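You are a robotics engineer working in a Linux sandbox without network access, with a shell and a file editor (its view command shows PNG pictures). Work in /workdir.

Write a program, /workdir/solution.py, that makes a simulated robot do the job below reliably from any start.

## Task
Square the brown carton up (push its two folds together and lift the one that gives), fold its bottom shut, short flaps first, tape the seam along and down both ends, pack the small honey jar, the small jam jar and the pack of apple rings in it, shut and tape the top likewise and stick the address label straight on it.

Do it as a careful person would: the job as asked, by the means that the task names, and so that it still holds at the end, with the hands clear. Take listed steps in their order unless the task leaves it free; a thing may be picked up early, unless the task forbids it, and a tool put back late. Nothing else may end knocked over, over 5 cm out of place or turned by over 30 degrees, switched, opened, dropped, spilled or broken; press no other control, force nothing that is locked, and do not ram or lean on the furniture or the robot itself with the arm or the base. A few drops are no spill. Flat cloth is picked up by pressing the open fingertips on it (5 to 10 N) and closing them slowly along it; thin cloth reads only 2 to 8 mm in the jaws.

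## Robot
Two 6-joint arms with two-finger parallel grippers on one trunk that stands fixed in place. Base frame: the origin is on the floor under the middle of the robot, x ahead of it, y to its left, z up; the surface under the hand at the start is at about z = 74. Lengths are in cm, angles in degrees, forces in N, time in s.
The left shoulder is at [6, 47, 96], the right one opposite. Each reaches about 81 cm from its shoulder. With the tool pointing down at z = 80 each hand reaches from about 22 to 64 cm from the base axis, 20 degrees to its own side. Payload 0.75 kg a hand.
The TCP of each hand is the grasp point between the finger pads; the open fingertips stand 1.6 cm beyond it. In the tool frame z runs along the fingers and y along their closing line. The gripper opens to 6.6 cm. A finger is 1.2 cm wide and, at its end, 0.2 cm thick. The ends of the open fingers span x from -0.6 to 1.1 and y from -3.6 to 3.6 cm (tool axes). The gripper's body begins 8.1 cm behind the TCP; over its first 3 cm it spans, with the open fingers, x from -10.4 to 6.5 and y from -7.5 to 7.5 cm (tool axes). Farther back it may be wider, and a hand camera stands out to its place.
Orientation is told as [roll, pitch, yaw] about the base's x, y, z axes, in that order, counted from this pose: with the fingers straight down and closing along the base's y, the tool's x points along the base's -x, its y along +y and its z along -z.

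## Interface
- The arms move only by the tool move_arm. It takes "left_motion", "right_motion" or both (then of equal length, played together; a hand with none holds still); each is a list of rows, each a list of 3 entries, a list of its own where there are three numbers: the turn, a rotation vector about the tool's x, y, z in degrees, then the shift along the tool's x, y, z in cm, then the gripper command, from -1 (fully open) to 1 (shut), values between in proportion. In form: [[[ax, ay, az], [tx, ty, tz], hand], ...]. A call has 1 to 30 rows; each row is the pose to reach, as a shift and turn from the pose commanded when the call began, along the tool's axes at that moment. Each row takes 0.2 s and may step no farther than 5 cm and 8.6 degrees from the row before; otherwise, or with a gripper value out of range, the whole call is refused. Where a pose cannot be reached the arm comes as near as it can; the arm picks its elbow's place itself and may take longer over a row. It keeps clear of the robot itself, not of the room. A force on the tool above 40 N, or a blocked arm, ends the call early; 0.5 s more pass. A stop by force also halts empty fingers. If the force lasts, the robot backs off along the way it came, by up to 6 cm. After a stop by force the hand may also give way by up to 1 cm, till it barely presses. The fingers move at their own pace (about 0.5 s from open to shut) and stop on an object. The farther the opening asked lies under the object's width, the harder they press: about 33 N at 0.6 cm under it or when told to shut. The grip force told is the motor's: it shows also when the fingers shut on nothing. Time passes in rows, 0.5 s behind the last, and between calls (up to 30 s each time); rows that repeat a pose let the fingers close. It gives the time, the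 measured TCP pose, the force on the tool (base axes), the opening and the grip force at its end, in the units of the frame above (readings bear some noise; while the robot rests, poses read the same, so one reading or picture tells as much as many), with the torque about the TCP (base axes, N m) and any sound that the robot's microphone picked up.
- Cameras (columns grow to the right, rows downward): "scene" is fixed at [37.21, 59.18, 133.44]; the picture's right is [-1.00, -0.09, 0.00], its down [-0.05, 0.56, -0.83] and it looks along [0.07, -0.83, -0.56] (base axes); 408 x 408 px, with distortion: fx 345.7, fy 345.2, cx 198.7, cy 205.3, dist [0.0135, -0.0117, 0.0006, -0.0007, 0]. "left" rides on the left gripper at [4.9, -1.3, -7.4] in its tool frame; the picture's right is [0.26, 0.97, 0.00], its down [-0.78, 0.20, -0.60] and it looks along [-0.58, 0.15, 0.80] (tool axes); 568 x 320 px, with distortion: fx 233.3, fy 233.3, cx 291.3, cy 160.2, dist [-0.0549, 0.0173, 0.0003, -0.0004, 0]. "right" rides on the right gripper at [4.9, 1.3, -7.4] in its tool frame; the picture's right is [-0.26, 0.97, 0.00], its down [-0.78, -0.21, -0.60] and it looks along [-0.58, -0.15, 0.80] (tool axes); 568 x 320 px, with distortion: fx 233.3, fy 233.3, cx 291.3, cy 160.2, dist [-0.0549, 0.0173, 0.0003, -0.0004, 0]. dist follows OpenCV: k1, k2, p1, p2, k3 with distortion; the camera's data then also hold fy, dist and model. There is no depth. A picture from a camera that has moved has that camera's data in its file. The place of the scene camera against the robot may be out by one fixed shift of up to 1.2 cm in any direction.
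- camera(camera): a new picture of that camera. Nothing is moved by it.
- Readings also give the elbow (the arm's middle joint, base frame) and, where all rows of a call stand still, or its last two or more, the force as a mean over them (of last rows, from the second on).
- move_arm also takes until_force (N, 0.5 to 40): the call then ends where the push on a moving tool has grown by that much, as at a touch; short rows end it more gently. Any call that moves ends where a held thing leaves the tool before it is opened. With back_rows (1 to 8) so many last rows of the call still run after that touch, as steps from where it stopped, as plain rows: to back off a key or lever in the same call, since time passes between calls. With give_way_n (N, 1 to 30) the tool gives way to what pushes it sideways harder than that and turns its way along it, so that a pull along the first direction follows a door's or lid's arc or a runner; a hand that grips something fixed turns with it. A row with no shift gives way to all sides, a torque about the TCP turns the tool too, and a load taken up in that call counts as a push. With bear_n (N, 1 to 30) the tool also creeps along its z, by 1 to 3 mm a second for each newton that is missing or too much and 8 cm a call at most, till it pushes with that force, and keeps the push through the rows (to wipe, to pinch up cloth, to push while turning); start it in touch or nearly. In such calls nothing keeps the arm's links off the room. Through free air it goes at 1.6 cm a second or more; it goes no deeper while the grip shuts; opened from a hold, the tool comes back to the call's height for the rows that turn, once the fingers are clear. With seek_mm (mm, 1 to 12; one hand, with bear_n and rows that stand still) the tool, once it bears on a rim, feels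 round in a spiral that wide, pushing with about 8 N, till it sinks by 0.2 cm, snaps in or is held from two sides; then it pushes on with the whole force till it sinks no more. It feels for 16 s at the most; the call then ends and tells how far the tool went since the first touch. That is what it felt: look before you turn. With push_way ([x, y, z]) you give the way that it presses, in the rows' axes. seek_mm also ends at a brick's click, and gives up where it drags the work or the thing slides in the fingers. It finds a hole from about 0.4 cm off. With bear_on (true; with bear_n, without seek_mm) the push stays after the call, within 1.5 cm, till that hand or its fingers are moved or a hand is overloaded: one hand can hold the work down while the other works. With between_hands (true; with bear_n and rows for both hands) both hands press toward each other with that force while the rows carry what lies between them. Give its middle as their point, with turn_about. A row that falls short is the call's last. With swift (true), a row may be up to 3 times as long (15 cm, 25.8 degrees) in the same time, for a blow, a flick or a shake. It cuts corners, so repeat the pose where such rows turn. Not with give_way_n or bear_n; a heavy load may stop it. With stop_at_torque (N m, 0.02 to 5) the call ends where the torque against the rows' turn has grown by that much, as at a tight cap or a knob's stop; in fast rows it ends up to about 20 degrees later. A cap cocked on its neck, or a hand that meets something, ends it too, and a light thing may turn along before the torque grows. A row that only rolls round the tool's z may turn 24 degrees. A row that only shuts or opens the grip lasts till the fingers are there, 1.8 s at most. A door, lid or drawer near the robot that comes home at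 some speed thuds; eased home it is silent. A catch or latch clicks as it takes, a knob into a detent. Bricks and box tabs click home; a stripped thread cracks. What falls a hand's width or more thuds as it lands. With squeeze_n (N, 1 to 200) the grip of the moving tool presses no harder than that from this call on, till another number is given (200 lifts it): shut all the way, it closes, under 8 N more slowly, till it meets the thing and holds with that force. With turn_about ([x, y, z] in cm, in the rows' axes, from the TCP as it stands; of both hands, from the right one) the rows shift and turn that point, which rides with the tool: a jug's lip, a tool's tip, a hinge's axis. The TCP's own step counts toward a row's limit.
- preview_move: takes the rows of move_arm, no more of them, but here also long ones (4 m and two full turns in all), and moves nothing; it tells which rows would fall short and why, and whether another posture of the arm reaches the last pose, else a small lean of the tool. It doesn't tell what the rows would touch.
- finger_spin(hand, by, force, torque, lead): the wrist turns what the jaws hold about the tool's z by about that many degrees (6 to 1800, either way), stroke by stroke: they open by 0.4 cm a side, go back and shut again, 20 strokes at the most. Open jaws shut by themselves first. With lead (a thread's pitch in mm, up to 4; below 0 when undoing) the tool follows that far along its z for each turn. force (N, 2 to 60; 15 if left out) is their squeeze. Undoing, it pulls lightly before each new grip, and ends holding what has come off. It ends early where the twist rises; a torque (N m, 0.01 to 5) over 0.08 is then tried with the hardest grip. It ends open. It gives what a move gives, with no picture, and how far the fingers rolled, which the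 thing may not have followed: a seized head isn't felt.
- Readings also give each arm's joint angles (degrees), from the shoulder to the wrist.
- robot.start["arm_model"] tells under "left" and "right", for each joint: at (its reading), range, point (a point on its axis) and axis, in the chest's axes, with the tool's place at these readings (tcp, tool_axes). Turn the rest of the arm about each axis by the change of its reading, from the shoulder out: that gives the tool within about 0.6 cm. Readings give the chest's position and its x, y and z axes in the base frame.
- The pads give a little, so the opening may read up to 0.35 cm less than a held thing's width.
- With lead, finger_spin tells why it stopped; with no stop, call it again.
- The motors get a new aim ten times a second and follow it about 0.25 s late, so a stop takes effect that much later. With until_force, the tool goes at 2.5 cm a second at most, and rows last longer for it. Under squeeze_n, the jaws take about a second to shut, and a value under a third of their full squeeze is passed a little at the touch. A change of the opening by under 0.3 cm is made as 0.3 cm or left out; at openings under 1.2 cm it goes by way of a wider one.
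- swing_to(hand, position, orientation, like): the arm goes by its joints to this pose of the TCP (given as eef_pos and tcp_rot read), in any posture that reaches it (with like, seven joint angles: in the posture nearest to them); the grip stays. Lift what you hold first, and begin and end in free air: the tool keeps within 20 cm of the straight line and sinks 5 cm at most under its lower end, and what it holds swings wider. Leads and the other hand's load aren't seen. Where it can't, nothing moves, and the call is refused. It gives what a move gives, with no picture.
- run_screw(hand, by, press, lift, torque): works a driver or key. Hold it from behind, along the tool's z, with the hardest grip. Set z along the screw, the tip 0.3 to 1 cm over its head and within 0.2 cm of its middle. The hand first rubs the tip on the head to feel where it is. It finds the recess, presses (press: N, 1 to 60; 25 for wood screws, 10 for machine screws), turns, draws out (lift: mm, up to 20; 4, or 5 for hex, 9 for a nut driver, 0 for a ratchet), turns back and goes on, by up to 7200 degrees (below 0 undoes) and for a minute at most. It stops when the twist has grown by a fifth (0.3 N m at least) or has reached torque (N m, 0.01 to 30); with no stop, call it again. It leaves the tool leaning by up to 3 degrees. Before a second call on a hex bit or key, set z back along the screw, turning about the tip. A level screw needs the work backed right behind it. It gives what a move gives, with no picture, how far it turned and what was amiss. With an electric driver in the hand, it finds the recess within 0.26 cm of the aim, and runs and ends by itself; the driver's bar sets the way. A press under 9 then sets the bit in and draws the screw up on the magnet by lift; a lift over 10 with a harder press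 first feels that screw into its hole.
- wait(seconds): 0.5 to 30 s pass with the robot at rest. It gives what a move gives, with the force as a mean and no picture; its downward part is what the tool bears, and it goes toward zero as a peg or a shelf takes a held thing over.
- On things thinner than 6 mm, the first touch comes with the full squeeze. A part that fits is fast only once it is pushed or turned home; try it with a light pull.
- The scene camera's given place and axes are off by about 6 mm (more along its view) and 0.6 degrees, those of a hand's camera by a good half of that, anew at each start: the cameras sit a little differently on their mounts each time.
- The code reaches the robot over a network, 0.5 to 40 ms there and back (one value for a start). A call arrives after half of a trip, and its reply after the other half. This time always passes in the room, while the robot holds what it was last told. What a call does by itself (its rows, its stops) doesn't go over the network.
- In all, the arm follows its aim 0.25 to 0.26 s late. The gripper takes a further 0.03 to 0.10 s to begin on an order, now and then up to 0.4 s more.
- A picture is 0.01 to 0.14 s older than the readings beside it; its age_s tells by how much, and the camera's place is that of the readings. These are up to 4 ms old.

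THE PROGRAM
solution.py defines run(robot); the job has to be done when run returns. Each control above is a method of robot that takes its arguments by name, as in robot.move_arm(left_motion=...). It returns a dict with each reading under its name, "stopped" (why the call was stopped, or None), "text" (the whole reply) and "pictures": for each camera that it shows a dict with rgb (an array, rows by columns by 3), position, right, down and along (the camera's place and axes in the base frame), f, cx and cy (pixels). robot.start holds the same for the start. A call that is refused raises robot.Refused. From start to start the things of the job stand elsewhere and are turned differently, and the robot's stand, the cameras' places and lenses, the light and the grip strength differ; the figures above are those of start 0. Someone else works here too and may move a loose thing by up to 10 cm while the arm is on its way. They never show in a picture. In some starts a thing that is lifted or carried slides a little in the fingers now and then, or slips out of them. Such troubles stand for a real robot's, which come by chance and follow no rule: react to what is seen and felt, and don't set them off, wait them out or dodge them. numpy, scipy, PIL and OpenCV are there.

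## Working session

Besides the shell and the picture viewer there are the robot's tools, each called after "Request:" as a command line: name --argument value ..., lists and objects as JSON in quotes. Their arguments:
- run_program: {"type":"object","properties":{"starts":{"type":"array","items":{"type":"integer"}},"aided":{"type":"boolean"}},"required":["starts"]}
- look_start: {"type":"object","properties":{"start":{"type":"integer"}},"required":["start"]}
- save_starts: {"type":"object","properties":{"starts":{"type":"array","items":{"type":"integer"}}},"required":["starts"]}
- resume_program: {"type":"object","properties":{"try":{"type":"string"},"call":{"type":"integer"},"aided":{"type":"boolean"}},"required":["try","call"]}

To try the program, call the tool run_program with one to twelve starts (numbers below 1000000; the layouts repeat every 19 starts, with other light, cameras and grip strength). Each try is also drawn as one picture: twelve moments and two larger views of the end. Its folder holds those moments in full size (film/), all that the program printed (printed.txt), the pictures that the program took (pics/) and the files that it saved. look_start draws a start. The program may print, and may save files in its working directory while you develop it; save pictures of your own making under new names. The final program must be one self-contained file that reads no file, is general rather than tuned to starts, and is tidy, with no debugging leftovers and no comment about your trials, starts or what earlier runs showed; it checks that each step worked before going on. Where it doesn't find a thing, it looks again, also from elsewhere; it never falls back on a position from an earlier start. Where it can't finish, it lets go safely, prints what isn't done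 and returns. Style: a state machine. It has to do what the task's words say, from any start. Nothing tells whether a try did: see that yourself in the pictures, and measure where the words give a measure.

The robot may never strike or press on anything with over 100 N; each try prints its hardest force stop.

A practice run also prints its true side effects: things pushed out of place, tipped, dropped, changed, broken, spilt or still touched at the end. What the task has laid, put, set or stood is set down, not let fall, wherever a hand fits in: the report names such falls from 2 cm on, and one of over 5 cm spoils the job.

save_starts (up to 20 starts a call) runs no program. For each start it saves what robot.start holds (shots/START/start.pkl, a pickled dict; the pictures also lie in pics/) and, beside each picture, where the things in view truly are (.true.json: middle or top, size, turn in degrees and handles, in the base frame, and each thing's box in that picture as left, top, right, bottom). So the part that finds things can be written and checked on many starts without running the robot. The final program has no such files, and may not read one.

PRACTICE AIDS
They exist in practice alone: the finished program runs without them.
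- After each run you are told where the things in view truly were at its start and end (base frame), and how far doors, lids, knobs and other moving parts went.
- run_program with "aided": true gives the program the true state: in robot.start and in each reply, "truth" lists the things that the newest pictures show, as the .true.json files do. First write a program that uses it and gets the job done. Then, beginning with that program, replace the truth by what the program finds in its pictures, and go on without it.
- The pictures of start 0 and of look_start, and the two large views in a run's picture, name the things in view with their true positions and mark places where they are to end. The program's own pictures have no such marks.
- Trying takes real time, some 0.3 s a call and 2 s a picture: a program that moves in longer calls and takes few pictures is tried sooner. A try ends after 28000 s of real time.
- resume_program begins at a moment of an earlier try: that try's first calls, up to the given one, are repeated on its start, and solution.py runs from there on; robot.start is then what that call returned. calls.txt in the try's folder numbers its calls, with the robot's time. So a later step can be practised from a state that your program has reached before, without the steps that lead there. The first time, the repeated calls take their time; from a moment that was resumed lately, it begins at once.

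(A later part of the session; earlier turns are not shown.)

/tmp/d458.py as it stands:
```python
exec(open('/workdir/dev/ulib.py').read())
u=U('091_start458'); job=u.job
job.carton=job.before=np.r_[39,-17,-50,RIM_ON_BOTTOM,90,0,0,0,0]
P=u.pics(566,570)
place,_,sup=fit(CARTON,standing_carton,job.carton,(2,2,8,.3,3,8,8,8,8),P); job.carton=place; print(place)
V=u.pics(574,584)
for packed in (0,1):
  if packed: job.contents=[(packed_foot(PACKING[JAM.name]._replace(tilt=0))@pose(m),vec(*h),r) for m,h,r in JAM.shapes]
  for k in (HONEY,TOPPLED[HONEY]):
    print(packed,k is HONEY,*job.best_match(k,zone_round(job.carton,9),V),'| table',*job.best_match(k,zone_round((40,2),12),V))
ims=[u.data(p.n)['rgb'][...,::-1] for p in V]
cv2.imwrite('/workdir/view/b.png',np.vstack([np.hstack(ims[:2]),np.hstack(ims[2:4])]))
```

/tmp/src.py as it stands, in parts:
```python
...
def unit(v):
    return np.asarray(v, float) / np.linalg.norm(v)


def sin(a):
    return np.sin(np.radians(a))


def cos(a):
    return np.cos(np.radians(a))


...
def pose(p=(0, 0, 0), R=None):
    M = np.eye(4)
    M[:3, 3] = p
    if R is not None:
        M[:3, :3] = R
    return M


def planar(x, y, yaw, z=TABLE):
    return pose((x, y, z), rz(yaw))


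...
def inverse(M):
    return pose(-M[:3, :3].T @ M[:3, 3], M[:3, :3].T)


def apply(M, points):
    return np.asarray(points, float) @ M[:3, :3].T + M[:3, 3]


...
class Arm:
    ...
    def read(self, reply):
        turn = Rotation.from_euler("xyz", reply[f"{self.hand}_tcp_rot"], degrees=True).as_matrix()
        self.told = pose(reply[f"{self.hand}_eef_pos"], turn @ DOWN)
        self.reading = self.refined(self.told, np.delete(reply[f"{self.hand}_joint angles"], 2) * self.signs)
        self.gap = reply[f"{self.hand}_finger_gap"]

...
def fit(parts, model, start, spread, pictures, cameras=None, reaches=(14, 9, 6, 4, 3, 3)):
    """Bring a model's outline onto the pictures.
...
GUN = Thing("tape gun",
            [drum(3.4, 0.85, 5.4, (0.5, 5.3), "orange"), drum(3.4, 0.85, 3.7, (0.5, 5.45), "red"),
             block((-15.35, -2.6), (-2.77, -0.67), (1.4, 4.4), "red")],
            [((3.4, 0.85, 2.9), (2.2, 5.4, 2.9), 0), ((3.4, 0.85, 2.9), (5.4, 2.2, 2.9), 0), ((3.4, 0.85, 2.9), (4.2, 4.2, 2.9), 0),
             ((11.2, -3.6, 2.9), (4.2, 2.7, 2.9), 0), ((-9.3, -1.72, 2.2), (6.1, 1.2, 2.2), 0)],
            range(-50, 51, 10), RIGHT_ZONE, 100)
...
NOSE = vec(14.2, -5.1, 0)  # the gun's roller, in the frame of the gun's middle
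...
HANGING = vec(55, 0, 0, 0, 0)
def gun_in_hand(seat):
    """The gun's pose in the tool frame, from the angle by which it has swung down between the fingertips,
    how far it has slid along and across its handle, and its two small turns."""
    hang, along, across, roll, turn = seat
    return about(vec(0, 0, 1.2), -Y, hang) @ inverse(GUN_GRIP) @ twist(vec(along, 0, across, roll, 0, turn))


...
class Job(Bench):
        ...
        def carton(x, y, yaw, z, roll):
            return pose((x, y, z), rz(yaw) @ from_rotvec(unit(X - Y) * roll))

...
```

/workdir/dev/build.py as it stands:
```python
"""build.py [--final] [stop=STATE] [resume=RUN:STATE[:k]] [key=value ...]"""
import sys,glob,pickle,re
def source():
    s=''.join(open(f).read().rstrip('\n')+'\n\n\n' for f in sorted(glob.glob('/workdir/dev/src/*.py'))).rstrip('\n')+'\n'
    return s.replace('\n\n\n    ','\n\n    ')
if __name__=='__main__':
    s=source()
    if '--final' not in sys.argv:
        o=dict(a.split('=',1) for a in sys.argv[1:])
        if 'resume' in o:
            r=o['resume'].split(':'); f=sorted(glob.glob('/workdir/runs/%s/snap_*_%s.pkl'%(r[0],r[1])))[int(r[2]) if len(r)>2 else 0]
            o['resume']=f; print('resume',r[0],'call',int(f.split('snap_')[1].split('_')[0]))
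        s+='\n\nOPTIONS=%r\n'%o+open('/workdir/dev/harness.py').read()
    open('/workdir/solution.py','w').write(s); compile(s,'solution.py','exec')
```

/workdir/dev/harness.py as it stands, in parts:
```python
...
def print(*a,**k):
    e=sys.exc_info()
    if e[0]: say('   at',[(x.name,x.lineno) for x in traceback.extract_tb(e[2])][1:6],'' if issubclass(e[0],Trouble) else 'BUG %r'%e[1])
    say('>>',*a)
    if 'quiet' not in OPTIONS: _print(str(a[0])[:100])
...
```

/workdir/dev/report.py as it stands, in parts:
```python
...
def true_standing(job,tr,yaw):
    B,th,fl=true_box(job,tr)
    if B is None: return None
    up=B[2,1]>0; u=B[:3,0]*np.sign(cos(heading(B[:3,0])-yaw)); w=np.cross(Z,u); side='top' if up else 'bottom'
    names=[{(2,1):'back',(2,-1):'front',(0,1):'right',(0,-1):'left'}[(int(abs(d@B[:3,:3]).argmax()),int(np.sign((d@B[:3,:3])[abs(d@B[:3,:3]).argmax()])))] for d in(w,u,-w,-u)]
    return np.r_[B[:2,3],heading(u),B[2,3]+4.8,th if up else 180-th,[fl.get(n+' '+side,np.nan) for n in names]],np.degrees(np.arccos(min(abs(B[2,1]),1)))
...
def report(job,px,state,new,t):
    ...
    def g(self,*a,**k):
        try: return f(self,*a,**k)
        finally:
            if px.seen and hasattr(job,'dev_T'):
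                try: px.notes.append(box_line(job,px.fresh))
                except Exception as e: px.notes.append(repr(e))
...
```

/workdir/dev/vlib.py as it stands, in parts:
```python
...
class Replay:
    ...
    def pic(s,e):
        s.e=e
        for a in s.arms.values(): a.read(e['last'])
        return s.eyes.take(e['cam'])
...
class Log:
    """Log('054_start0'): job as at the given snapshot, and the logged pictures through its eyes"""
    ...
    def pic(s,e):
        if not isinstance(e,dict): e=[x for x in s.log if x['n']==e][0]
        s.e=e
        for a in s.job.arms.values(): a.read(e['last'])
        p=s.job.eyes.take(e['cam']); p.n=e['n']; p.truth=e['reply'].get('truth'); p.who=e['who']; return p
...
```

View /workdir/view/a.png

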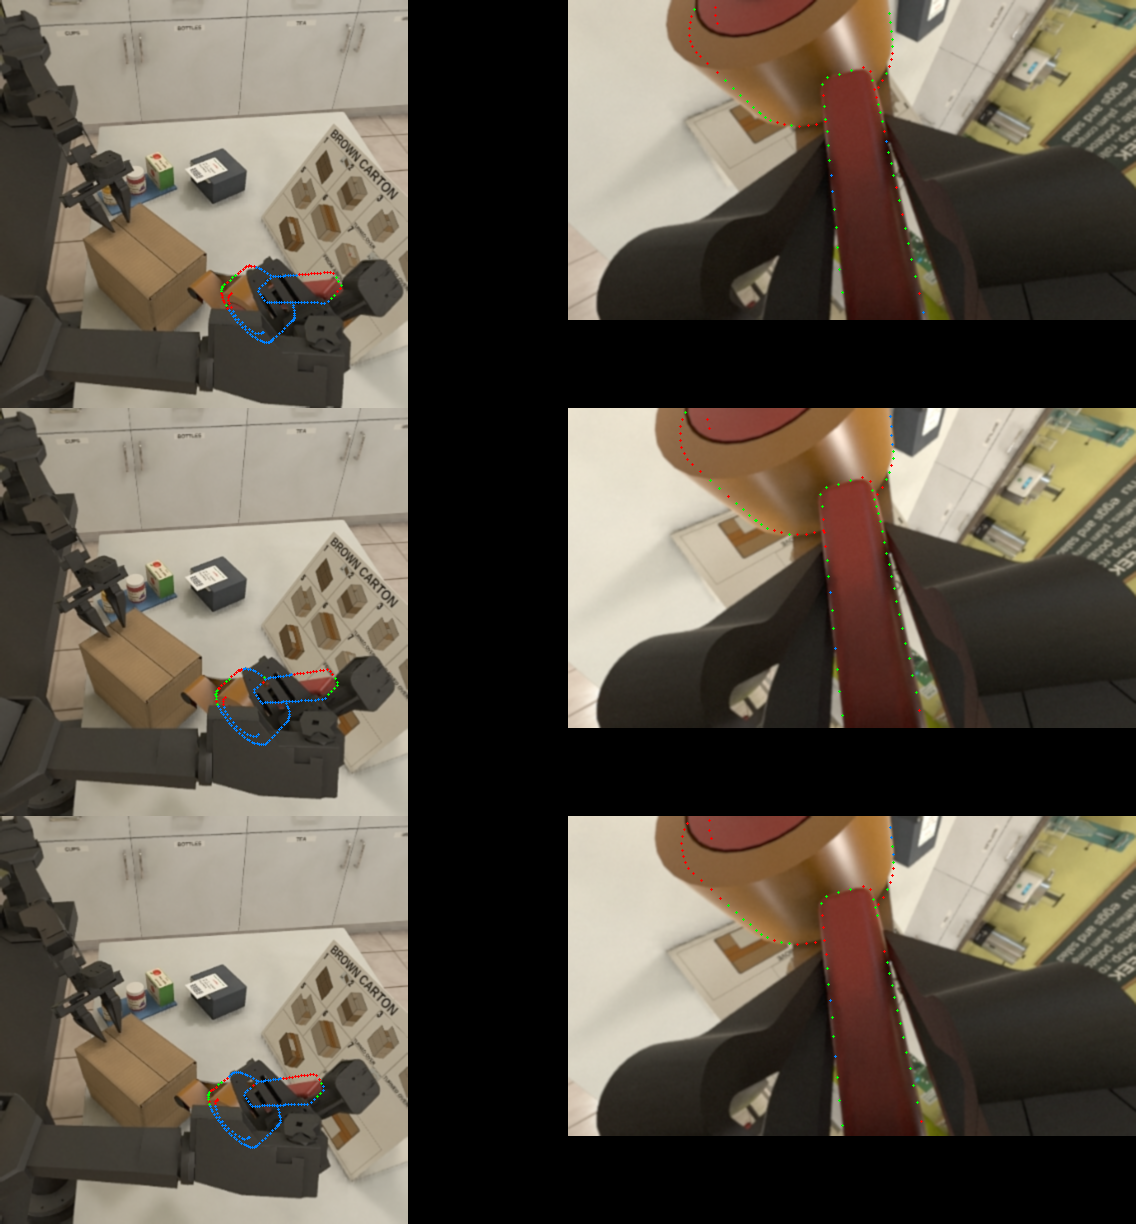

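```bash
cd /workdir; grep -h "SEAT\|seat" runs/*/printed.txt | head -40; cat runs/091_start459/printed.txt; sed -n 560,600p dev/src/g_job.py; sed -n 60,125p dev/src/e_poses.py
```

```text
tape: no tape is heard to unwind
tape: no tape is heard to unwind
tape: no tape is heard to unwind
return_gun: stopped in row 3 (right hand): the held thing left the tool; the commanded pose is now the measured one
take_gun: stopped in row 10 (right hand): the held thing left the tool; the commanded pose is now the measured one
tape: no tape is heard to unwind
tape: no tape is heard to unwind
return_gun: stopped in row 5 (right hand): the held thing left the tool; the commanded pose is now the measured one
tape: no tape is heard to unwind
tape: no tape is heard to unwind
tape: no tape is heard to unwind
return_gun: tried too often
Not finished: its top is not taped shut; the label is not stuck on
    def return_gun(self):
        """Take both hands off the carton and put the gun back."""
        F, M, (u, w, z) = self.frame, self.arms["right"].tool, self.roller()
        beside = abs(u) < 20 and abs(w) < 10 and not self.gun_fallen
        if beside and z < 6:
            away = max(14 - abs(u), 0) * np.sign(u) * F[:3, 0] * (z < 0.5)
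            self.rig.go("right", [shifted(M, away), shifted(M, away + (7 - z) * Z)], 3 * Z, step=1.5)
        self.withdraw("left")
        self.park("left")
        if beside:
            self.roll([(max(u, -10), 10, 0, 0, 0), (18, 10, 0, 0, 0)], 2.5)
        self.lay_gun_down()
        self.park("right")
        return "assess"

    def best_handle_grip(self, place):
        """Where along its handle, and with what lean, the fallen gun is best taken at a place; and the room for that and for its way home."""
        G, solids = self.gun_kind.model(place)[0], self.around(GUN)

        def rooms(option):
            yield clearance(np.linspace((*place[:2], 80), (*self.gun_home[:2], 80)), solids) - 2.5
            M = handle_grip(G, *option)
            yield self.room("right", [M, backed(M, 6)], solids + self.gun_kind.solids(place)[:-1], 4.6)

        return best_of(itertools.product((-9, -10.5, -12, -13.5), range(-45, 46, 15)),
                       lambda option: abs(option[0] + 10.5) / 10 + abs(option[1]) / 60, rooms, 2.5)

    def fetch_gun(self):
        """Lift the fallen gun by the end of its handle. It then hangs straight down, and can be laid back right side up."""
        gun = self.gun_kind = self.find_fallen(FALLEN_GUNS, "right")
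        place = self.places[GUN.name]
        if gun in GUNS_ON_EDGE:
            return "topple_gun"
        if gun is GUN_ON_PLATE and np.all(abs(wrap(place - self.gun_home)[:3]) < (3, 3, 15)):
            self.gun_fallen = False
            self.park("right")
            return "assess"
        G, ((along, lean), room) = gun.model(place)[0], self.best_handle_grip(place)
        if room < -0.3:
            return "drag_gun"
        M, above = handle_grip(G, along, lean), shifted(handle_grip(G, along, 0), -along * G[:3, 0] + (16 - along) * Z)
def longs_hold(angle):
    """The left hand with a fingertip on each long flap, and its opening."""
    M = tip(vec(-6, 0, 5.1 * cos(angle) + CARD * sin(angle)), aim(X - 1.3 * Z, -Z))
    return M, min(2 * (7 - 5.1 * sin(angle) + CARD * cos(angle)) - 0.4, OPEN)


def side_hold(height, w=5.5):
    """The shut left hand on the top, beside the tape gun's track."""
    return tip(vec(-2, w, height), aim(unit(X - Y) - Z, -Z))


def corner_grip(end, pitch, away=0.0):
    """An open hand astride an upright edge, in the frame of the point that the carton is turned about."""
    inward = end * unit(Y - X)
    return tip(end * vec(8.02, -5.02, 0) - inward * (away + 0.8 * max(sin(pitch), 0)), aim(inward * cos(pitch) - Z * sin(pitch), Z))


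NOSE = vec(14.2, -5.1, 0)  # the gun's roller, in the frame of the gun's middle
GUN_GRIP = tip(vec(-4.4, -1.72, -0.9), aim(-Z, X))
GUN_POINTS = np.vstack([apply(pose((0, 0, -2.9)), part.points[::3]) for part in GUN.parts])
HANGING = vec(55, 0, 0, 0, 0)


def gun_in_hand(seat):
    """The gun's pose in the tool frame, from the angle by which it has swung down between the fingertips,
    how far it has slid along and across its handle, and its two small turns."""
    hang, along, across, roll, turn = seat
    return about(vec(0, 0, 1.2), -Y, hang) @ inverse(GUN_GRIP) @ twist(vec(along, 0, across, roll, 0, turn))


def handle_grip(G, along, lean):
    """A hand on the handle of the gun that lies at G. Its camera is on that side of the handle which has to end up behind."""
    ahead = unit(G[:3, 0] * (1, 1, 0))
    return tip(apply(G, (along, -1.72, 2.9)) - 0.5 * Z, leaning(lean, ahead, -ahead * G[2, 2]))


def gun_at(u, z, tilt):
    """The gun with its roller over the seam; with no tilt it hangs straight down."""
    R = np.column_stack([-Z, X, -Y]) @ rz(tilt)
    return pose(vec(u, 0, z) - R @ NOSE, R)


def grasp(top, yaw, lean, depth):
    """A hand that takes a thing from above, with its fingertips some way below the thing's top."""
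    return pose(top, rz(yaw)) @ tip(-depth * Z, ry(lean) @ DOWN)


def jar_grip(lean, camera, roll):
    """In a jar's own frame, a hand that takes it from the side which is up when it lies; its camera is on one side (1 or -1) of the fingers."""
    return pose(4 * Z, rz(roll) @ leaning(lean, X, camera * (X * cos(lean) + Z * sin(lean))))


# For each of the goods: its height, its width in the jaws, the squeeze that it takes, and where it goes in the
# carton: u, w and yaw, the lean of the hand that holds it, and the tilt that keeps that hand off the flaps.
Good = collections.namedtuple("Good", "height width squeeze u w yaw lean tilt")
PACKING = {HONEY.name: Good(6.8, 4.7, 15, -4.6, 3.8, 0, -4, 11),
           JAM.name: Good(6.8, 4.7, 15, -3.7, -1.9, 8, 12, 10.5),
           PACK.name: Good(7.0, 4.5, 8, 3.9, 1.1, -7, 0, -8)}


def packed_foot(good):
    """A thing's pose as it touches the carton's floor."""
    return pose((good.u, good.w, 2.4 * abs(sin(good.tilt)) - 9.05), rz(good.yaw + 90) @ rx(good.tilt))


def packed_grasp(good):
```

```bash
cd /workdir; ls runs/*/snap_*_tape.pkl | awk -F/ '{print $2}' | sort | uniq -c | tail -40 | tr '\n' ' '; cat dev/report.py | head -30; cat > /tmp/seat.py <<'E'
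exec(open('/workdir/dev/vlib.py').read())
exec(open('/workdir/dev/report.py').read())
from multiprocessing import Pool
def one(a):
  run,k=a
  try:
    lg=Log(run,'tape',k); job=lg.job; n=lg.snap['n']
    E=[e for e in lg.log if e['kind']=='pic' and e['state']=='tape' and n<e['n']<n+9 and e['who'] and 'file' in e]
    E=[[e for e in E if e['cam']==c][0] for c in ('scene','right')]
    P=[lg.pic(e) for e in E]; M=job.arms['right'].tool
    tr={t['name']:t for p in P[::-1] for t in (p.truth or [])}
    c,_=true_standing(job,tr,job.carton[2]); T=inverse(planar(*c[:4]))@job.dev_T; g=tr['red tape gun']; o,h=apply(T,g['centre']),apply(T,g['handles'][0])
    d=unit(o-h); nn=unit(-Y+d*d[1]); e=np.cross(nn,d); a=np.degrees(np.arctan2(1.7,9.44)); gx,gy=d*cos(a)-e*sin(a),e*cos(a)+d*sin(a)
    true=o+gx*NOSE[0]+gy*NOSE[1]
    model=lambda seat:[M@gun_in_hand(seat)@pose(-2.9*Z)]*len(GUN.parts)
    def roll(seat): return apply(inverse(job.frame)@M@gun_in_hand(seat),NOSE)-true
    s='%s %d def %s'%(run,k,roll(HANGING).round(1))
    for name,PP,sp in (('both',P,(8,1.5,.3,1,1.5)),('hand',P[1:],(8,1.5,.3,1,1.5)),('tight',P,(3,.7,.3,.7,.7)),('t2',P,(1,1,.3,.7,1))):
        seat,_,sup=fit(GUN.parts,model,HANGING,sp,PP,reaches=(40,25,16,10,8,6))
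        s+=' |%s %.0f %.1f %s %d/%d'%(name,seat[0],seat[1],roll(seat).round(1),*sup[-1])
    return s
  except Exception as e: return '%s %d %r'%(run,k,e)
runs=sorted({f.split('/')[3] for f in glob.glob('/workdir/runs/*/snap_*_tape.pkl')})[-26:]
jobs=[(r,k) for r in runs for k in range(min(2,len(glob.glob('/workdir/runs/%s/snap_*_tape.pkl'%r))))]
with Pool(2) as p:
    for s in p.imap(one,jobs): print(s,flush=True)
E
timeout 70 python3 /tmp/seat.py
```

```text
      4 076_start203       4 076_start204       4 076_start205       4 076_start206       4 076_start207       4 076_start208       4 076_start209       4 076_start210       3 076_start211       4 084_start17       4 084_start29       4 084_start303       2 084_start304       6 084_start307       4 084_start309       8 084_start310       4 084_start311       4 084_start312       4 084_start313       4 084_start314       1 084_start316       2 085_start17       2 085_start29       4 085_start303       4 085_start304       4 085_start307       4 085_start309       4 085_start310       4 085_start311       2 085_start312       4 085_start313       4 085_start314       4 085_start316       2 088_start309       4 088_start310       4 088_start311       4 088_start413       4 088_start415       4 088_start429       3 092_start459 TRUE={'tape gun':'red tape gun','honey jar':'small honey jar','jam jar':'small jam jar','pack of apple rings':'pack of apple rings','board':'farm goods board','label feeder':'address label'}
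def tb(tr): return L.box_truth(type('T',(),dict(truth=list(tr.values()) if isinstance(tr,dict) else tr)))
def f1(v): return '('+' '.join('%.1f'%x for x in v)+')'
def f0(v): return '('+' '.join('%.0f'%x for x in v)+')'
def true_box(job,tr):
    """true carton in my frame: B, corner, flaps dict"""
    tr=list(tr.values()) if isinstance(tr,dict) else tr
    B,th=tb(tr)
    if B is None: return None,th,{}
    return job.dev_T@B,th,{t['name'][13:-5]:t['now'] for t in tr if t['name'].endswith('flap')}
def true_standing(job,tr,yaw):
    B,th,fl=true_box(job,tr)
    if B is None: return None
    up=B[2,1]>0; u=B[:3,0]*np.sign(cos(heading(B[:3,0])-yaw)); w=np.cross(Z,u); side='top' if up else 'bottom'
    names=[{(2,1):'back',(2,-1):'front',(0,1):'right',(0,-1):'left'}[(int(abs(d@B[:3,:3]).argmax()),int(np.sign((d@B[:3,:3])[abs(d@B[:3,:3]).argmax()])))] for d in(w,u,-w,-u)]
    return np.r_[B[:2,3],heading(u),B[2,3]+4.8,th if up else 180-th,[fl.get(n+' '+side,np.nan) for n in names]],np.degrees(np.arccos(min(abs(B[2,1]),1)))
def restore(job,snap):
    vars(job).update(snap['job']); vars(job.eyes).update(snap['eyes'])
    if 'visits' in snap: job.visits.update(snap['visits']); job.good=next((t for t in GOODS if t.name==snap['good']),None); job.holds={h:Hold(*v[:3]) for h,v in snap['holds'].items()}
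    else: job.carton=job.before=job.flat if job.box is None else job.box
    for h,a in job.arms.items(): vars(a).update(snap['arms'][h])
def box_line(job,tr):
    if job.lying:
        B,th,_=true_box(job,tr)
        if B is None: return ''
        c=B[:3,3]-B[:3,0]*(7*cos(th)-7); t=vec(c[0],c[1],heading(B[:3,0]),th); e=job.carton-t
        return ' true%s%s'%(f1(t),' ERR%s'%f1(e) if np.any(abs(e)>(.5,.5,1.5,3)) else '')
    t=true_standing(job,tr,job.carton[2])
    if t is None: return ''
    t,tilt=t; e=job.carton-t
084_start309 0 def [-0.4  0.7 -0.3] |both 52 -0.2 [-0.2 -0.6  0. ] 55/54 |hand 51 -0.1 [-0.3 -0.9  0. ] 55/54 |tight 53 -0.2 [-0.2 -0.5 -0. ] 55/53 |t2 54 -0.2 [-0.2 -0.2 -0.1] 57/56
084_start309 1 IndexError('list index out of range')
084_start310 0 def [-0.3 -0.6 -0.2] |both 57 0.1 [-0.3  0.6 -0.4] 46/58 |hand 57 -0.0 [-0.2  0.3 -0.4] 43/56 |tight 57 0.1 [-0.4  0.4 -0.4] 37/43 |t2 56 0.1 [-0.4 -0.  -0.3] 39/46
084_start310 1 IndexError('list index out of range')
084_start311 0 def [-0.4 -0.9 -0.3] |both 56 -0.2 [-0.2 -0.3 -0.3] 58/62 |hand 56 -0.3 [-0.1 -0.3 -0.2] 58/60 |tight 56 -0.2 [-0.2 -0.4 -0.3] 58/62 |t2 55 -0.2 [-0.2 -0.5 -0.2] 59/61
084_start311 1 IndexError('list index out of range')
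084_start312 0 def [-0.4 -0.6 -0.3] |both 57 -0.4 [-0.1  0.1 -0.2] 59/60 |hand 56 -0.4 [-0.1 -0.1 -0.2] 63/62 |tight 56 -0.3 [-0.1 -0.1 -0.2] 63/61 |t2 55 -0.3 [-0.1 -0.2 -0.2] 62/60
084_start312 1 IndexError('list index out of range')
084_start313 0 def [-0.2  0.1 -0.3] |both 55 -0.0 [-0.1  0.1 -0.5] 62/64 |hand 54 -0.0 [-0.1 -0.2 -0.5] 48/52 |tight 55 -0.0 [-0.1  0.1 -0.5] 61/64 |t2 55 -0.0 [-0.1  0.1 -0.5] 58/61
084_start313 1 IndexError('list index out of range')
084_start314 0 def [-0.3  0.  -0.2] |both 55 0.1 [-0.3  0.2 -0.2] 53/62 |hand 56 0.0 [-0.2  0.4 -0.3] 49/62 |tight 55 0.1 [-0.3  0.2 -0.2] 52/61 |t2 55 0.1 [-0.3  0.2 -0.2] 51/61
084_start314 1 IndexError('list index out of range')
084_start316 0 IndexError('list index out of range')
085_start17 0 def [-0.1 -0.7 -0.1] |both 55 -0.1 [ 0.  -0.5 -0.1] 56/58 |hand 55 -0.2 [ 0.1 -0.7 -0.2] 58/59 |tight 55 -0.0 [-0.  -0.4 -0.2] 46/52 |t2 55 -0.1 [ 0.  -0.5 -0.2] 45/47
085_start17 1 IndexError('list index out of range')
085_start29 0 def [-0.4 -0.2 -0.4] |both 56 -0.4 [-0.1 -0.  -0.1] 43/55 |hand 55 -0.2 [-0.3 -0.2 -0.1] 48/58 |tight 56 -0.4 [-0.1 -0.1 -0.1] 42/55 |t2 55 -0.5 [-0.1 -0.2 -0.1] 45/56
085_start29 1 IndexError('list index out of range')
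085_start303 0 def [-0.3  0.3 -0.2] |both 53 -0.1 [-0.2 -0.5 -0. ] 55/62 |hand 52 -0.0 [-0.3 -0.8 -0. ] 58/59 |tight 54 -0.1 [-0.2 -0.3 -0.1] 53/59 |t2 54 -0.2 [-0.2 -0.  -0.1] 55/60
085_start303 1 IndexError('list index out of range')
085_start304 0 def [-0.5  0.1 -0.2] |both 54 -0.3 [-0.3 -0.2  0.1] 48/55 |hand 52 -0.2 [-0.4 -1.   0.2] 50/51 |tight 55 -0.3 [-0.2 -0.2  0.1] 48/55 |t2 55 -0.3 [-0.2 -0.1  0.1] 47/55
085_start304 1 IndexError('list index out of range')
085_start307 0 def [-0.5  0.1 -0.3] |both 54 -0.1 [-0.4 -0.2 -0.2] 49/60 |hand 56 0.1 [-0.6  0.8 -0.3] 55/62 |tight 54 -0.1 [-0.4 -0.1 -0.2] 47/61 |t2 55 -0.1 [-0.4  0.1 -0.2] 49/59
085_start307 1 IndexError('list index out of range')
085_start309 0 def [-0.5  0.8 -0.2] |both 53 -0.1 [-0.3 -0.2 -0. ] 55/55 |hand 52 -0.1 [-0.4 -0.3 -0. ] 54/55 |tight 53 -0.1 [-0.3 -0.1 -0.1] 55/56 |t2 54 -0.1 [-0.4  0.2 -0.1] 56/57
085_start309 1 IndexError('list index out of range')
085_start310 0 def [-0.3 -0.4  0. ] |both 56 0.3 [-0.5  0.5 -0.2] 37/44 |hand 57 0.1 [-0.3  0.4 -0.2] 42/54 |tight 56 0.3 [-0.5  0.4 -0.2] 37/43 |t2 55 0.2 [-0.5  0.1 -0.2] 37/44
085_start310 1 IndexError('list index out of range')
085_start311 0 def [-0.3 -1.  -0.4] |both 57 -0.2 [-0.1  0.  -0.3] 55/59 |hand 57 -0.3 [-0.1 -0.2 -0.3] 56/60 |tight 56 -0.2 [-0.1 -0.3 -0.3] 57/59 |t2 55 -0.2 [-0.2 -0.6 -0.2] 60/59
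085_start311 1 IndexError('list index out of range')
085_start312 0 def [-0.5 -0.4 -0.3] |both 56 -0.4 [-0.1  0.1 -0.2] 54/57 |hand 55 -0.4 [-0.1 -0.1 -0.2] 62/63 |tight 55 -0.3 [-0.2 -0.1 -0.2] 60/62 |t2 55 -0.4 [-0.2 -0.1 -0.2] 61/63
085_start312 1 IndexError('list index out of range')
085_start313 0 def [-0.2 -0.3 -0.3] |both 55 -0.1 [-0.1 -0.1 -0.3] 47/49 |hand 54 -0.1 [-0.1 -0.6 -0.3] 48/49 |tight 55 -0.1 [-0.1 -0.1 -0.3] 55/56 |t2 55 -0.1 [-0.1 -0.2 -0.3] 54/55
085_start313 1 IndexError('list index out of range')
085_start314 0 def [-0.3  0.2 -0.2] |both 54 0.1 [-0.3  0.1 -0.3] 51/59 |hand 56 0.1 [-0.3  0.5 -0.4] 49/58 |tight 54 0.1 [-0.3  0.1 -0.3] 50/58 |t2 55 0.1 [-0.3  0.2 -0.3] 50/58
085_start314 1 IndexError('list index out of range')
085_start316 0 def [-0.4 -0.2 -0.4] |both 56 -0.5 [-0.  -0.  -0.1] 61/65 |hand 54 -0.3 [-0.1 -0.5 -0.1] 63/65 |tight 55 -0.4 [-0.  -0.1 -0.1] 62/65 |t2 55 -0.4 [-0.  -0.1 -0.1] 61/65
085_start316 1 IndexError('list index out of range')
088_start309 0 def [-0.4  0.4 -0.3] |both 53 -0.3 [-0.2 -0.5  0. ] 54/55 |hand 53 -0.3 [-0.3 -0.5  0. ] 54/55 |tight 53 -0.3 [-0.2 -0.4 -0. ] 54/57 |t2 54 -0.3 [-0.2 -0.2 -0. ] 55/57
088_start309 1 IndexError('list index out of range')
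088_start310 0 def [-0.5  0.3 -0.2] |both 56 0.1 [-0.6  0.7 -0.3] 39/46 |hand 56 -0.0 [-0.5  0.8 -0.3] 45/53 |tight 55 0.1 [-0.6  0.6 -0.3] 38/44 |t2 55 0.1 [-0.6  0.6 -0.3] 40/46
088_start310 1 IndexError('list index out of range')
088_start311 0 def [-0.2  0.1 -0.6] |both 56 0.0 [-0.2  0.7 -0.7] 55/57 |hand 55 -0.1 [-0.1  0.2 -0.6] 55/56 |tight 56 0.0 [-0.2  0.6 -0.7] 55/58 |t2 55 -0.0 [-0.2  0.3 -0.6] 55/57
088_start311 1 IndexError('list index out of range')
088_start413 0 def [-0.3  0.  -0.4] |both 56 0.0 [-0.3  0.5 -0.5] 61/64 |hand 59 0.1 [-0.3  1.8 -0.6] 50/61 |tight 56 0.0 [-0.3  0.5 -0.5] 61/66 |t2 55 0.0 [-0.3  0.4 -0.5] 59/67
088_start413 1 IndexError('list index out of range')
088_start415 0 def [-0.2  0.3 -0.3] |both 55 -0.0 [-0.2  0.1 -0.4] 59/66 |hand 54 0.0 [-0.2 -0.2 -0.3] 61/67 |tight 54 0.0 [-0.2  0.  -0.3] 60/66 |t2 55 -0.0 [-0.2  0.1 -0.4] 60/66
088_start415 1 IndexError('list index out of range')
088_start429 0 def [-0.2  0.3 -0.4] |both 54 -0.3 [ 0.  -0.1 -0.2] 42/56 |hand 53 -0.0 [-0.3 -0.1 -0.2] 45/53 |tight 55 -0.3 [ 0.  -0.  -0.2] 44/55 |t2 55 -0.3 [ 0.   0.2 -0.2] 43/55
088_start429 1 IndexError('list index out of range')
092_start459 0 def [-0.3 -0.9  0.3] |both 60 0.8 [-0.6  1.4 -0.3] 55/67 |hand 55 0.4 [-0.4 -0.7 -0.1] 56/68 |tight 55 0.4 [-0.4 -0.7 -0. ] 56/65 |t2 55 0.4 [-0.4 -0.7 -0.1] 56/68
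092_start459 1 def [-0.3 -0.  -0. ] |both 59 0.5 [-0.6  1.6 -0.4] 60/65 |hand 58 0.5 [-0.6  1.4 -0.4] 60/64 |tight 54 0.1 [-0.3 -0.5 -0.2] 53/59 |t2 55 0.2 [-0.4 -0.  -0.2] 58/62
```

```bash
cd /workdir; sed -n 25,66p dev/src/c_vision.py; grep -n "def best_kind" -A16 dev/src/*.py; grep -n "def best_match" -A24 dev/src/*.py; grep -n "def find_fallen" -A34 dev/src/*.py; grep -n "^GUN = " -B6 -A6 dev/src/d_things.py
```

```text
        self.white = self.table_colour(white)
        self.maps = self.colour_maps()

    def table_colour(self, known):
        """The pale table gives the white balance; without enough of it in view only the exposure is renewed."""
        pixels, seen = self.project(grid(np.arange(30, 62), np.arange(-50, 40), [TABLE]))
        found = self.sample(self.rgb, pixels[seen][None])[0] if seen.any() else np.zeros((0, 3))
        if known is None:
            found = found[found.max(1) < 252]
            return np.median(found[found.min(1) >= 0.85 * np.percentile(found.min(1), 85)], axis=0)
        tint = known / known.mean()
        found = found / tint
        pale = found.mean(1)[(np.ptp(found, axis=1) < 0.12 * found.mean(1)) & (found.mean(1) > 70)]
        return tint * (np.percentile(pale, 65) if len(pale) > 40 else np.percentile(self.rgb, 95))

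    def colour_maps(self):
        light = np.log(self.rgb / self.white + 0.02)
        red, yellow = light[..., 0] - light[..., 1], light[..., 1] - light[..., 2]
        level = np.exp(light).max(2)
        vivid = np.hypot(red, yellow)
        hue = np.degrees(np.arctan2(yellow, red))
        lit = ramp(level, 0.10, 0.18)
        dark = np.maximum(1 - lit, ramp(level, 0.50, 0.40) * ramp(vivid, 0.24, 0.16))
        bright = ramp(level, 1.04, 1.10) * ramp(yellow, -0.08, -0.03)
        warm = lit * ramp(hue, 20, 32) * ramp(hue, 82, 72)
        maps = {
            "dark": dark,
            "slate": ramp(level, 0.68, 0.55) * np.maximum(dark, ramp(yellow, 0.08, 0.0) * ramp(vivid, 0.4, 0.3)),
            "card": warm * ramp(vivid, 0.17, 0.32),
            "orange": warm * ramp(vivid, 0.40, 0.60),
            "red": lit * ramp(red, 0.30, 0.50) * ramp(hue, 30, 18),
            "yellow": lit * ramp(yellow, 0.45, 0.70) * ramp(hue, 62, 70) * ramp(hue, 100, 92),
            "green": lit * ramp(red, -0.08, -0.20) * ramp(yellow, 0.10, 0.30),
            "blue": lit * ramp(red, -0.10, -0.25) * ramp(yellow, -0.10, -0.22),
            "cream": ramp(red, 0.10, 0.05) * ramp(yellow, 0.5, 0.4) * np.maximum(ramp(level, 0.45, 0.6) * ramp(yellow, 0.08, 0.15), bright),
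            "pale": ramp(level, 0.40, 0.55) * ramp(vivid, 0.28, 0.16),
        }
        maps["paper"] = maps["pale"]
        return {name: (values * 255).astype(np.uint8) for name, values in maps.items()}

    def share(self, colour, pixels):
        """How much the picture has of a colour at some pixels, from 0 to 1."""
dev/src/f_bench.py:316:    def best_kind(self, kinds, zone, pictures):
dev/src/f_bench.py-317-        """Of the ways in which a thing may lie, the one that the pictures best show in a zone; its place, and whether to believe it."""
dev/src/f_bench.py-318-        kind, place, quality = max(((kind, *self.best_match(kind, zone, pictures)) for kind in kinds), key=lambda option: option[2])
dev/src/f_bench.py-319-        return kind, place, quality > kind.quality
dev/src/f_bench.py-320-
dev/src/f_bench.py-321-    def find_fallen(self, kinds, hand):
dev/src/f_bench.py-322-        """Look all around where a thing fell, then closely at the likeliest spot. Returns which of its kinds lies there."""
dev/src/f_bench.py-323-        place = self.places[kinds[0].name]
dev/src/f_bench.py-324-        for span, count in ((32, 7), (5, 4)):
dev/src/f_bench.py-325-            pictures = [self.eyes.take("scene")] + self.views(hand, vec(*place[:2], 78), count, scatter=span / 2)
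dev/src/f_bench.py-326-            zone = [np.clip(ends, *limits) for ends, limits in zip(zone_round(place, span), WHOLE_TABLE)]
dev/src/f_bench.py-327-            kind, place, found = self.best_kind(kinds, zone, pictures)
dev/src/f_bench.py-328-        if not found:
dev/src/f_bench.py-329-            raise Trouble(f"the fallen {kind.name} is not found")
dev/src/f_bench.py-330-        self.places[kind.name] = place
dev/src/f_bench.py-331-        return kind
dev/src/f_bench.py-332-
dev/src/f_bench.py:282:    def best_match(self, thing, zone, pictures):
dev/src/f_bench.py-283-        """The place in a zone at which the pictures best show a thing, and how well they do. No two goods share a place."""
dev/src/f_bench.py-284-        others = [self.places[name] for name in set(PACKING) & set(self.places) - self.lost - {thing.name}]
dev/src/f_bench.py-285-        taken = [place[:2] for place in others + [apply(self.frame, M[:3, 3]) for M, _, _ in self.contents] if thing.name in PACKING]
dev/src/f_bench.py-286-
dev/src/f_bench.py-287-        def best(starts):
dev/src/f_bench.py-288-            options = (self.refine(thing, np.r_[start, thing.foot], pictures) for start in starts)
dev/src/f_bench.py-289-            return max(((place, quality * all(np.linalg.norm(place[:2] - spot) > 4 for spot in taken)) for place, quality, _ in options),
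dev/src/f_bench.py-290-                       key=lambda option: option[1])
dev/src/f_bench.py-291-
dev/src/f_bench.py-292-        place = best(thing.likely_places(zone, pictures, len(taken)))[0]
dev/src/f_bench.py-293-        shifts = [0 * X, 2.5 * X, -2.5 * X, 2.5 * Y, -2.5 * Y, 180 * Z] + [along * Y for along in (-6, -4, -1.3, 1.3, 4, 6) if thing is BOARD]
dev/src/f_bench.py-294-        return best(place[:3] + rz(place[2]) @ shift for shift in shifts)
dev/src/f_bench.py-295-
dev/src/f_bench.py-296-    def find_things(self, things, hand):
dev/src/f_bench.py-297-        """Look for things where they were last or where such things stand, then all over the table."""
dev/src/f_bench.py-298-        missing = list(things)
dev/src/f_bench.py-299-        for attempt in range(3):
dev/src/f_bench.py-300-            known = [self.places[thing.name][:2] for thing in missing if thing.name in self.places]
dev/src/f_bench.py-301-            target = np.mean(known or np.transpose(missing[0].zone), axis=0)
dev/src/f_bench.py-302-            pictures = [self.eyes.take("scene")] + self.views(hand, vec(*target, 78), 4, (32 + 4 * attempt, 40 + 4 * attempt))
dev/src/f_bench.py-303-            for thing in list(missing):
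dev/src/f_bench.py-304-                zone = zone_round(self.places[thing.name], 15) if thing.name in self.places else thing.zone
dev/src/f_bench.py-305-                place, quality = self.best_match(thing, WHOLE_TABLE if attempt == 2 else zone, pictures)
dev/src/f_bench.py-306-                if quality > thing.quality:
dev/src/f_bench.py:321:    def find_fallen(self, kinds, hand):
dev/src/f_bench.py-322-        """Look all around where a thing fell, then closely at the likeliest spot. Returns which of its kinds lies there."""
dev/src/f_bench.py-323-        place = self.places[kinds[0].name]
dev/src/f_bench.py-324-        for span, count in ((32, 7), (5, 4)):
dev/src/f_bench.py-325-            pictures = [self.eyes.take("scene")] + self.views(hand, vec(*place[:2], 78), count, scatter=span / 2)
dev/src/f_bench.py-326-            zone = [np.clip(ends, *limits) for ends, limits in zip(zone_round(place, span), WHOLE_TABLE)]
dev/src/f_bench.py-327-            kind, place, found = self.best_kind(kinds, zone, pictures)
dev/src/f_bench.py-328-        if not found:
dev/src/f_bench.py-329-            raise Trouble(f"the fallen {kind.name} is not found")
dev/src/f_bench.py-330-        self.places[kind.name] = place
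dev/src/f_bench.py-331-        return kind
dev/src/f_bench.py-332-
dev/src/f_bench.py-333-    def close_look(self, thing, hand):
dev/src/f_bench.py-334-        """Renew a thing's place from the hand that hovers over it. Returns by how much that moves it."""
dev/src/f_bench.py-335-        before = self.places[thing.name]
dev/src/f_bench.py-336-        pictures = [self.eyes.take("scene"), self.eyes.take(hand)]
dev/src/f_bench.py-337-        place, _, support = self.refine(thing, before, pictures, (1, 1, 5, 0.1), (14, 9, 6, 4, 3))
dev/src/f_bench.py-338-        if not supported(support[-1:], 7, 0.6 if thing is JAM else 0.35):  # any pale edge passes for a white lid
dev/src/f_bench.py-339-            self.find_things([thing], hand)
dev/src/f_bench.py-340-            raise Trouble(f"the {thing.name} had to be looked for anew")
dev/src/f_bench.py-341-        self.places[thing.name] = place
dev/src/f_bench.py-342-        return planar(*place) @ inverse(planar(*before))
dev/src/f_bench.py-343-
dev/src/f_bench.py-344-    def tape_seen(self):
dev/src/f_bench.py-345-        """For spots along the tape's track, from the near wall over the top to the far wall: whether they differ from the card beside them."""
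dev/src/f_bench.py-346-        track = np.r_[-13.3, -11.6, np.linspace(-9, 9, 10), 11.6, 13.3]
dev/src/f_bench.py-347-        u = np.clip(track, -10.35, 10.35)
dev/src/f_bench.py-348-        spots = np.stack(np.broadcast_arrays(u[:, None], vec(-4.2, -1, 1, 4.2), (CARD + abs(u) - abs(track))[:, None]), -1)
dev/src/f_bench.py-349-        normals = np.where((abs(track) > 10.35)[:, None], np.sign(u)[:, None] * X, Z)
dev/src/f_bench.py-350-        contrast = np.zeros(len(track))
dev/src/f_bench.py-351-        for picture in self.pictures:
dev/src/f_bench.py-352-            pixels, seen = picture.project(apply(self.frame, spots))
dev/src/f_bench.py-353-            rays = apply(inverse(self.frame), picture.pose[:3, 3]) - spots[:, 0]
dev/src/f_bench.py-354-            facing = (rays * normals).sum(1) > 0.12 * np.linalg.norm(rays, axis=1)
dev/src/f_bench.py-355-            light = np.log(picture.sample(picture.rgb, pixels) + 5)
99-        return search([part for part in self.parts if part.colour != "pale"], self.model, zone, self.yaws, pictures, 16 + more)
100-
101-
102-LEFT_ZONE, RIGHT_ZONE, WHOLE_TABLE = ((25, 66), (-10, 32)), ((33, 64), (-60, -28)), ((22, 80), (-78, 42))
103-JAR_SOLID = [((0, 0, 2.4), (0, 0, 2.4), 2.5), ((0, 0, 3.4), (1.8, 1.8, 3.4), 0)]
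104-
105:GUN = Thing("tape gun",
106-            [drum(3.4, 0.85, 5.4, (0.5, 5.3), "orange"), drum(3.4, 0.85, 3.7, (0.5, 5.45), "red"),
107-             block((-15.35, -2.6), (-2.77, -0.67), (1.4, 4.4), "red")],
108-            [((3.4, 0.85, 2.9), (2.2, 5.4, 2.9), 0), ((3.4, 0.85, 2.9), (5.4, 2.2, 2.9), 0), ((3.4, 0.85, 2.9), (4.2, 4.2, 2.9), 0),
109-             ((11.2, -3.6, 2.9), (4.2, 2.7, 2.9), 0), ((-9.3, -1.72, 2.2), (6.1, 1.2, 2.2), 0)],
110-            range(-50, 51, 10), RIGHT_ZONE, 100)
111-GUN_PLATE = Prism([(-3.9, -3.5), (14.2, -5.8), (14.6, -4.9), (6.7, 2.1), (-3.9, 2.1)], 0, 0.4, "hidden")
```

```bash
cd /workdir; ls -l --time-style=full-iso runs/092_start459 | tail -4; grep -n "best_kind\|find_fallen" dev/src/*.py; grep -n "def in_carton" -A5 dev/src/*.py; sed -n 112,130p dev/src/d_things.py; timeout 60 python3 /tmp/d458.py
```

```text
-rw-r--r-- 1 agent agent   23206 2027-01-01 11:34:25.494046716 +0000 snap_0387_tape.pkl
-rw-r--r-- 1 agent agent   23254 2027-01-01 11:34:33.899287138 +0000 snap_0392_done.pkl
-rw-r--r-- 1 agent agent  136815 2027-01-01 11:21:41.976519556 +0000 solution.py
-rw-r--r-- 1 agent agent 1597702 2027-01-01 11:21:42.989525870 +0000 start.pkl
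dev/src/f_bench.py:316:    def best_kind(self, kinds, zone, pictures):
dev/src/f_bench.py:321:    def find_fallen(self, kinds, hand):
dev/src/f_bench.py:327:            kind, place, found = self.best_kind(kinds, zone, pictures)
dev/src/g_job.py:589:        gun = self.gun_kind = self.find_fallen(FALLEN_GUNS, "right")
dev/src/g_job.py:861:        kind, place, found = self.best_kind(kinds, zone_round(self.carton, 9), pictures)
dev/src/g_job.py:866:            kind = self.find_fallen(kinds, hand)
dev/src/f_bench.py:272:    def in_carton(self, place):
dev/src/f_bench.py-273-        return self.carton is not None and on_bottom(self.carton) and np.all(abs(apply(inverse(self.frame), (*place[:2], 0))[:2]) < (10, 7))
dev/src/f_bench.py-274-
dev/src/f_bench.py-275-    def refine(self, thing, place, pictures, spread=(1.5, 1.5, 10, 0.4), reaches=(9, 6, 4, 3, 3)):
dev/src/f_bench.py-276-        """The thing's place near the given one, how well the pictures show it there, and their support."""
dev/src/f_bench.py-277-        pictures = self.unhidden(pictures, place) or pictures
FALLEN_GUNS = GUN_ON_PLATE, GUN_ON_ROLL, *GUNS_ON_EDGE = [
    Thing(GUN.name, GUN.parts + [GUN_PLATE], GUN.shapes, range(-180, 180, 20), WHOLE_TABLE, 70, lie=pose(height * Z, R) @ pose(-2.9 * Z))
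    for height, R in ((2.9, np.eye(3)), (2.7, ry(-3.7) @ rx(180)), (5.6, ry(-23.5) @ rx(-90)), (8.7, ry(51) @ rx(-90)))]
HONEY = Thing("honey jar", [drum(0, 0, 2.35, (5.5, 6.8), "yellow"), drum(0, 0, 2.45, (0, 5.2), "hidden")],
              JAR_SOLID, [0], LEFT_ZONE, 12, TABLE + 0.8)
JAM = Thing("jam jar", [drum(0, 0, 2.38, (5.5, 6.8), "pale"), drum(0, 0, 2.4, (4.1, 5.2), "red"), drum(0, 0, 2.45, (0, 4.1), "hidden")],
            JAR_SOLID, [0], LEFT_ZONE, 30, TABLE + 0.8)
PACK = Thing("pack of apple rings",
             [block((-3.95, 3.95), (-2.25, 2.25), (0, 7), "cream", 0.4), drum(2.26, -0.47, 1.13, (6.5, 7.01), "red")]
             + [block(ends, (-2.24, 2.24), (0, 6.99), "green", 0.4) for ends in ((-4, -3.9), (3.9, 4))],
             [((0, 0, 3.5), (4, 2.25, 3.5), 0)], range(-180, 180, 20), LEFT_ZONE, 110, TABLE + 0.8)
JAR_LABEL, JAR_ON_SIDE = drum(0, 0, 2.45, (0.95, 4.5), "hidden"), pose((-3.4, 0, 2.45), ry(90))
TOPPLED = {
    HONEY: Toppled(HONEY, [drum(0, 0, 2.35, ends, "yellow") for ends in ((0.1, 0.95), (4.5, 6.8))] + [JAR_LABEL], JAR_ON_SIDE),
    JAM: Toppled(JAM, [drum(0, 0, 2.4, ends, "red") for ends in ((0.1, 0.95), (4.5, 5.6))] + [JAR_LABEL, drum(0, 0, 2.38, (5.6, 6.8), "pale")], JAR_ON_SIDE),
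    PACK: Toppled(PACK, PACK.parts[:1] + PACK.parts[2:], pose((0, 3.5, 2.25), rx(90)), PACK.quality)}
BOARD = Thing("board", [block((-5, 5), (-10, 10), (0, 0.8), "blue"), block((-2.5, 2.5), (-9.6, 9.6), (0.8, 7.6), "hidden")],
              [((0, 0, 0.4), (5, 10, 0.4), 0)], range(-90, 90, 10), LEFT_ZONE, 45)
FEEDER = Thing("label feeder", [block((-3.2, 3.2), (-4.8, 4.8), (7.45, 7.5), "paper", 0.4), block((-6, 6), (-1.6, 9.4), (0, 7.2), "slate")],
[ 38.93 -17.05 -49.84  83.67  89.57   2.29  -0.72  -0.05  -0.57]
0 True [ 40.41 -17.93  -0.78  74.76] 5.034149488159403 | table [38.92  2.3   0.4  74.8 ] 2.712861744847977
0 False [  41.39  -16.64 -115.7    74.03] 23.817508733610058 | table [37.83  2.79 25.03 74.01] 9.061532524120759
1 True [ 40.41 -17.93  -0.78  74.76] 5.034149488159403 | table [38.92  2.3   0.4  74.8 ] 2.712861744847977
1 False [  41.39  -16.64 -115.7    74.03] 23.817508733610058 | table [37.83  2.79 25.03 74.01] 9.061532524120759
```

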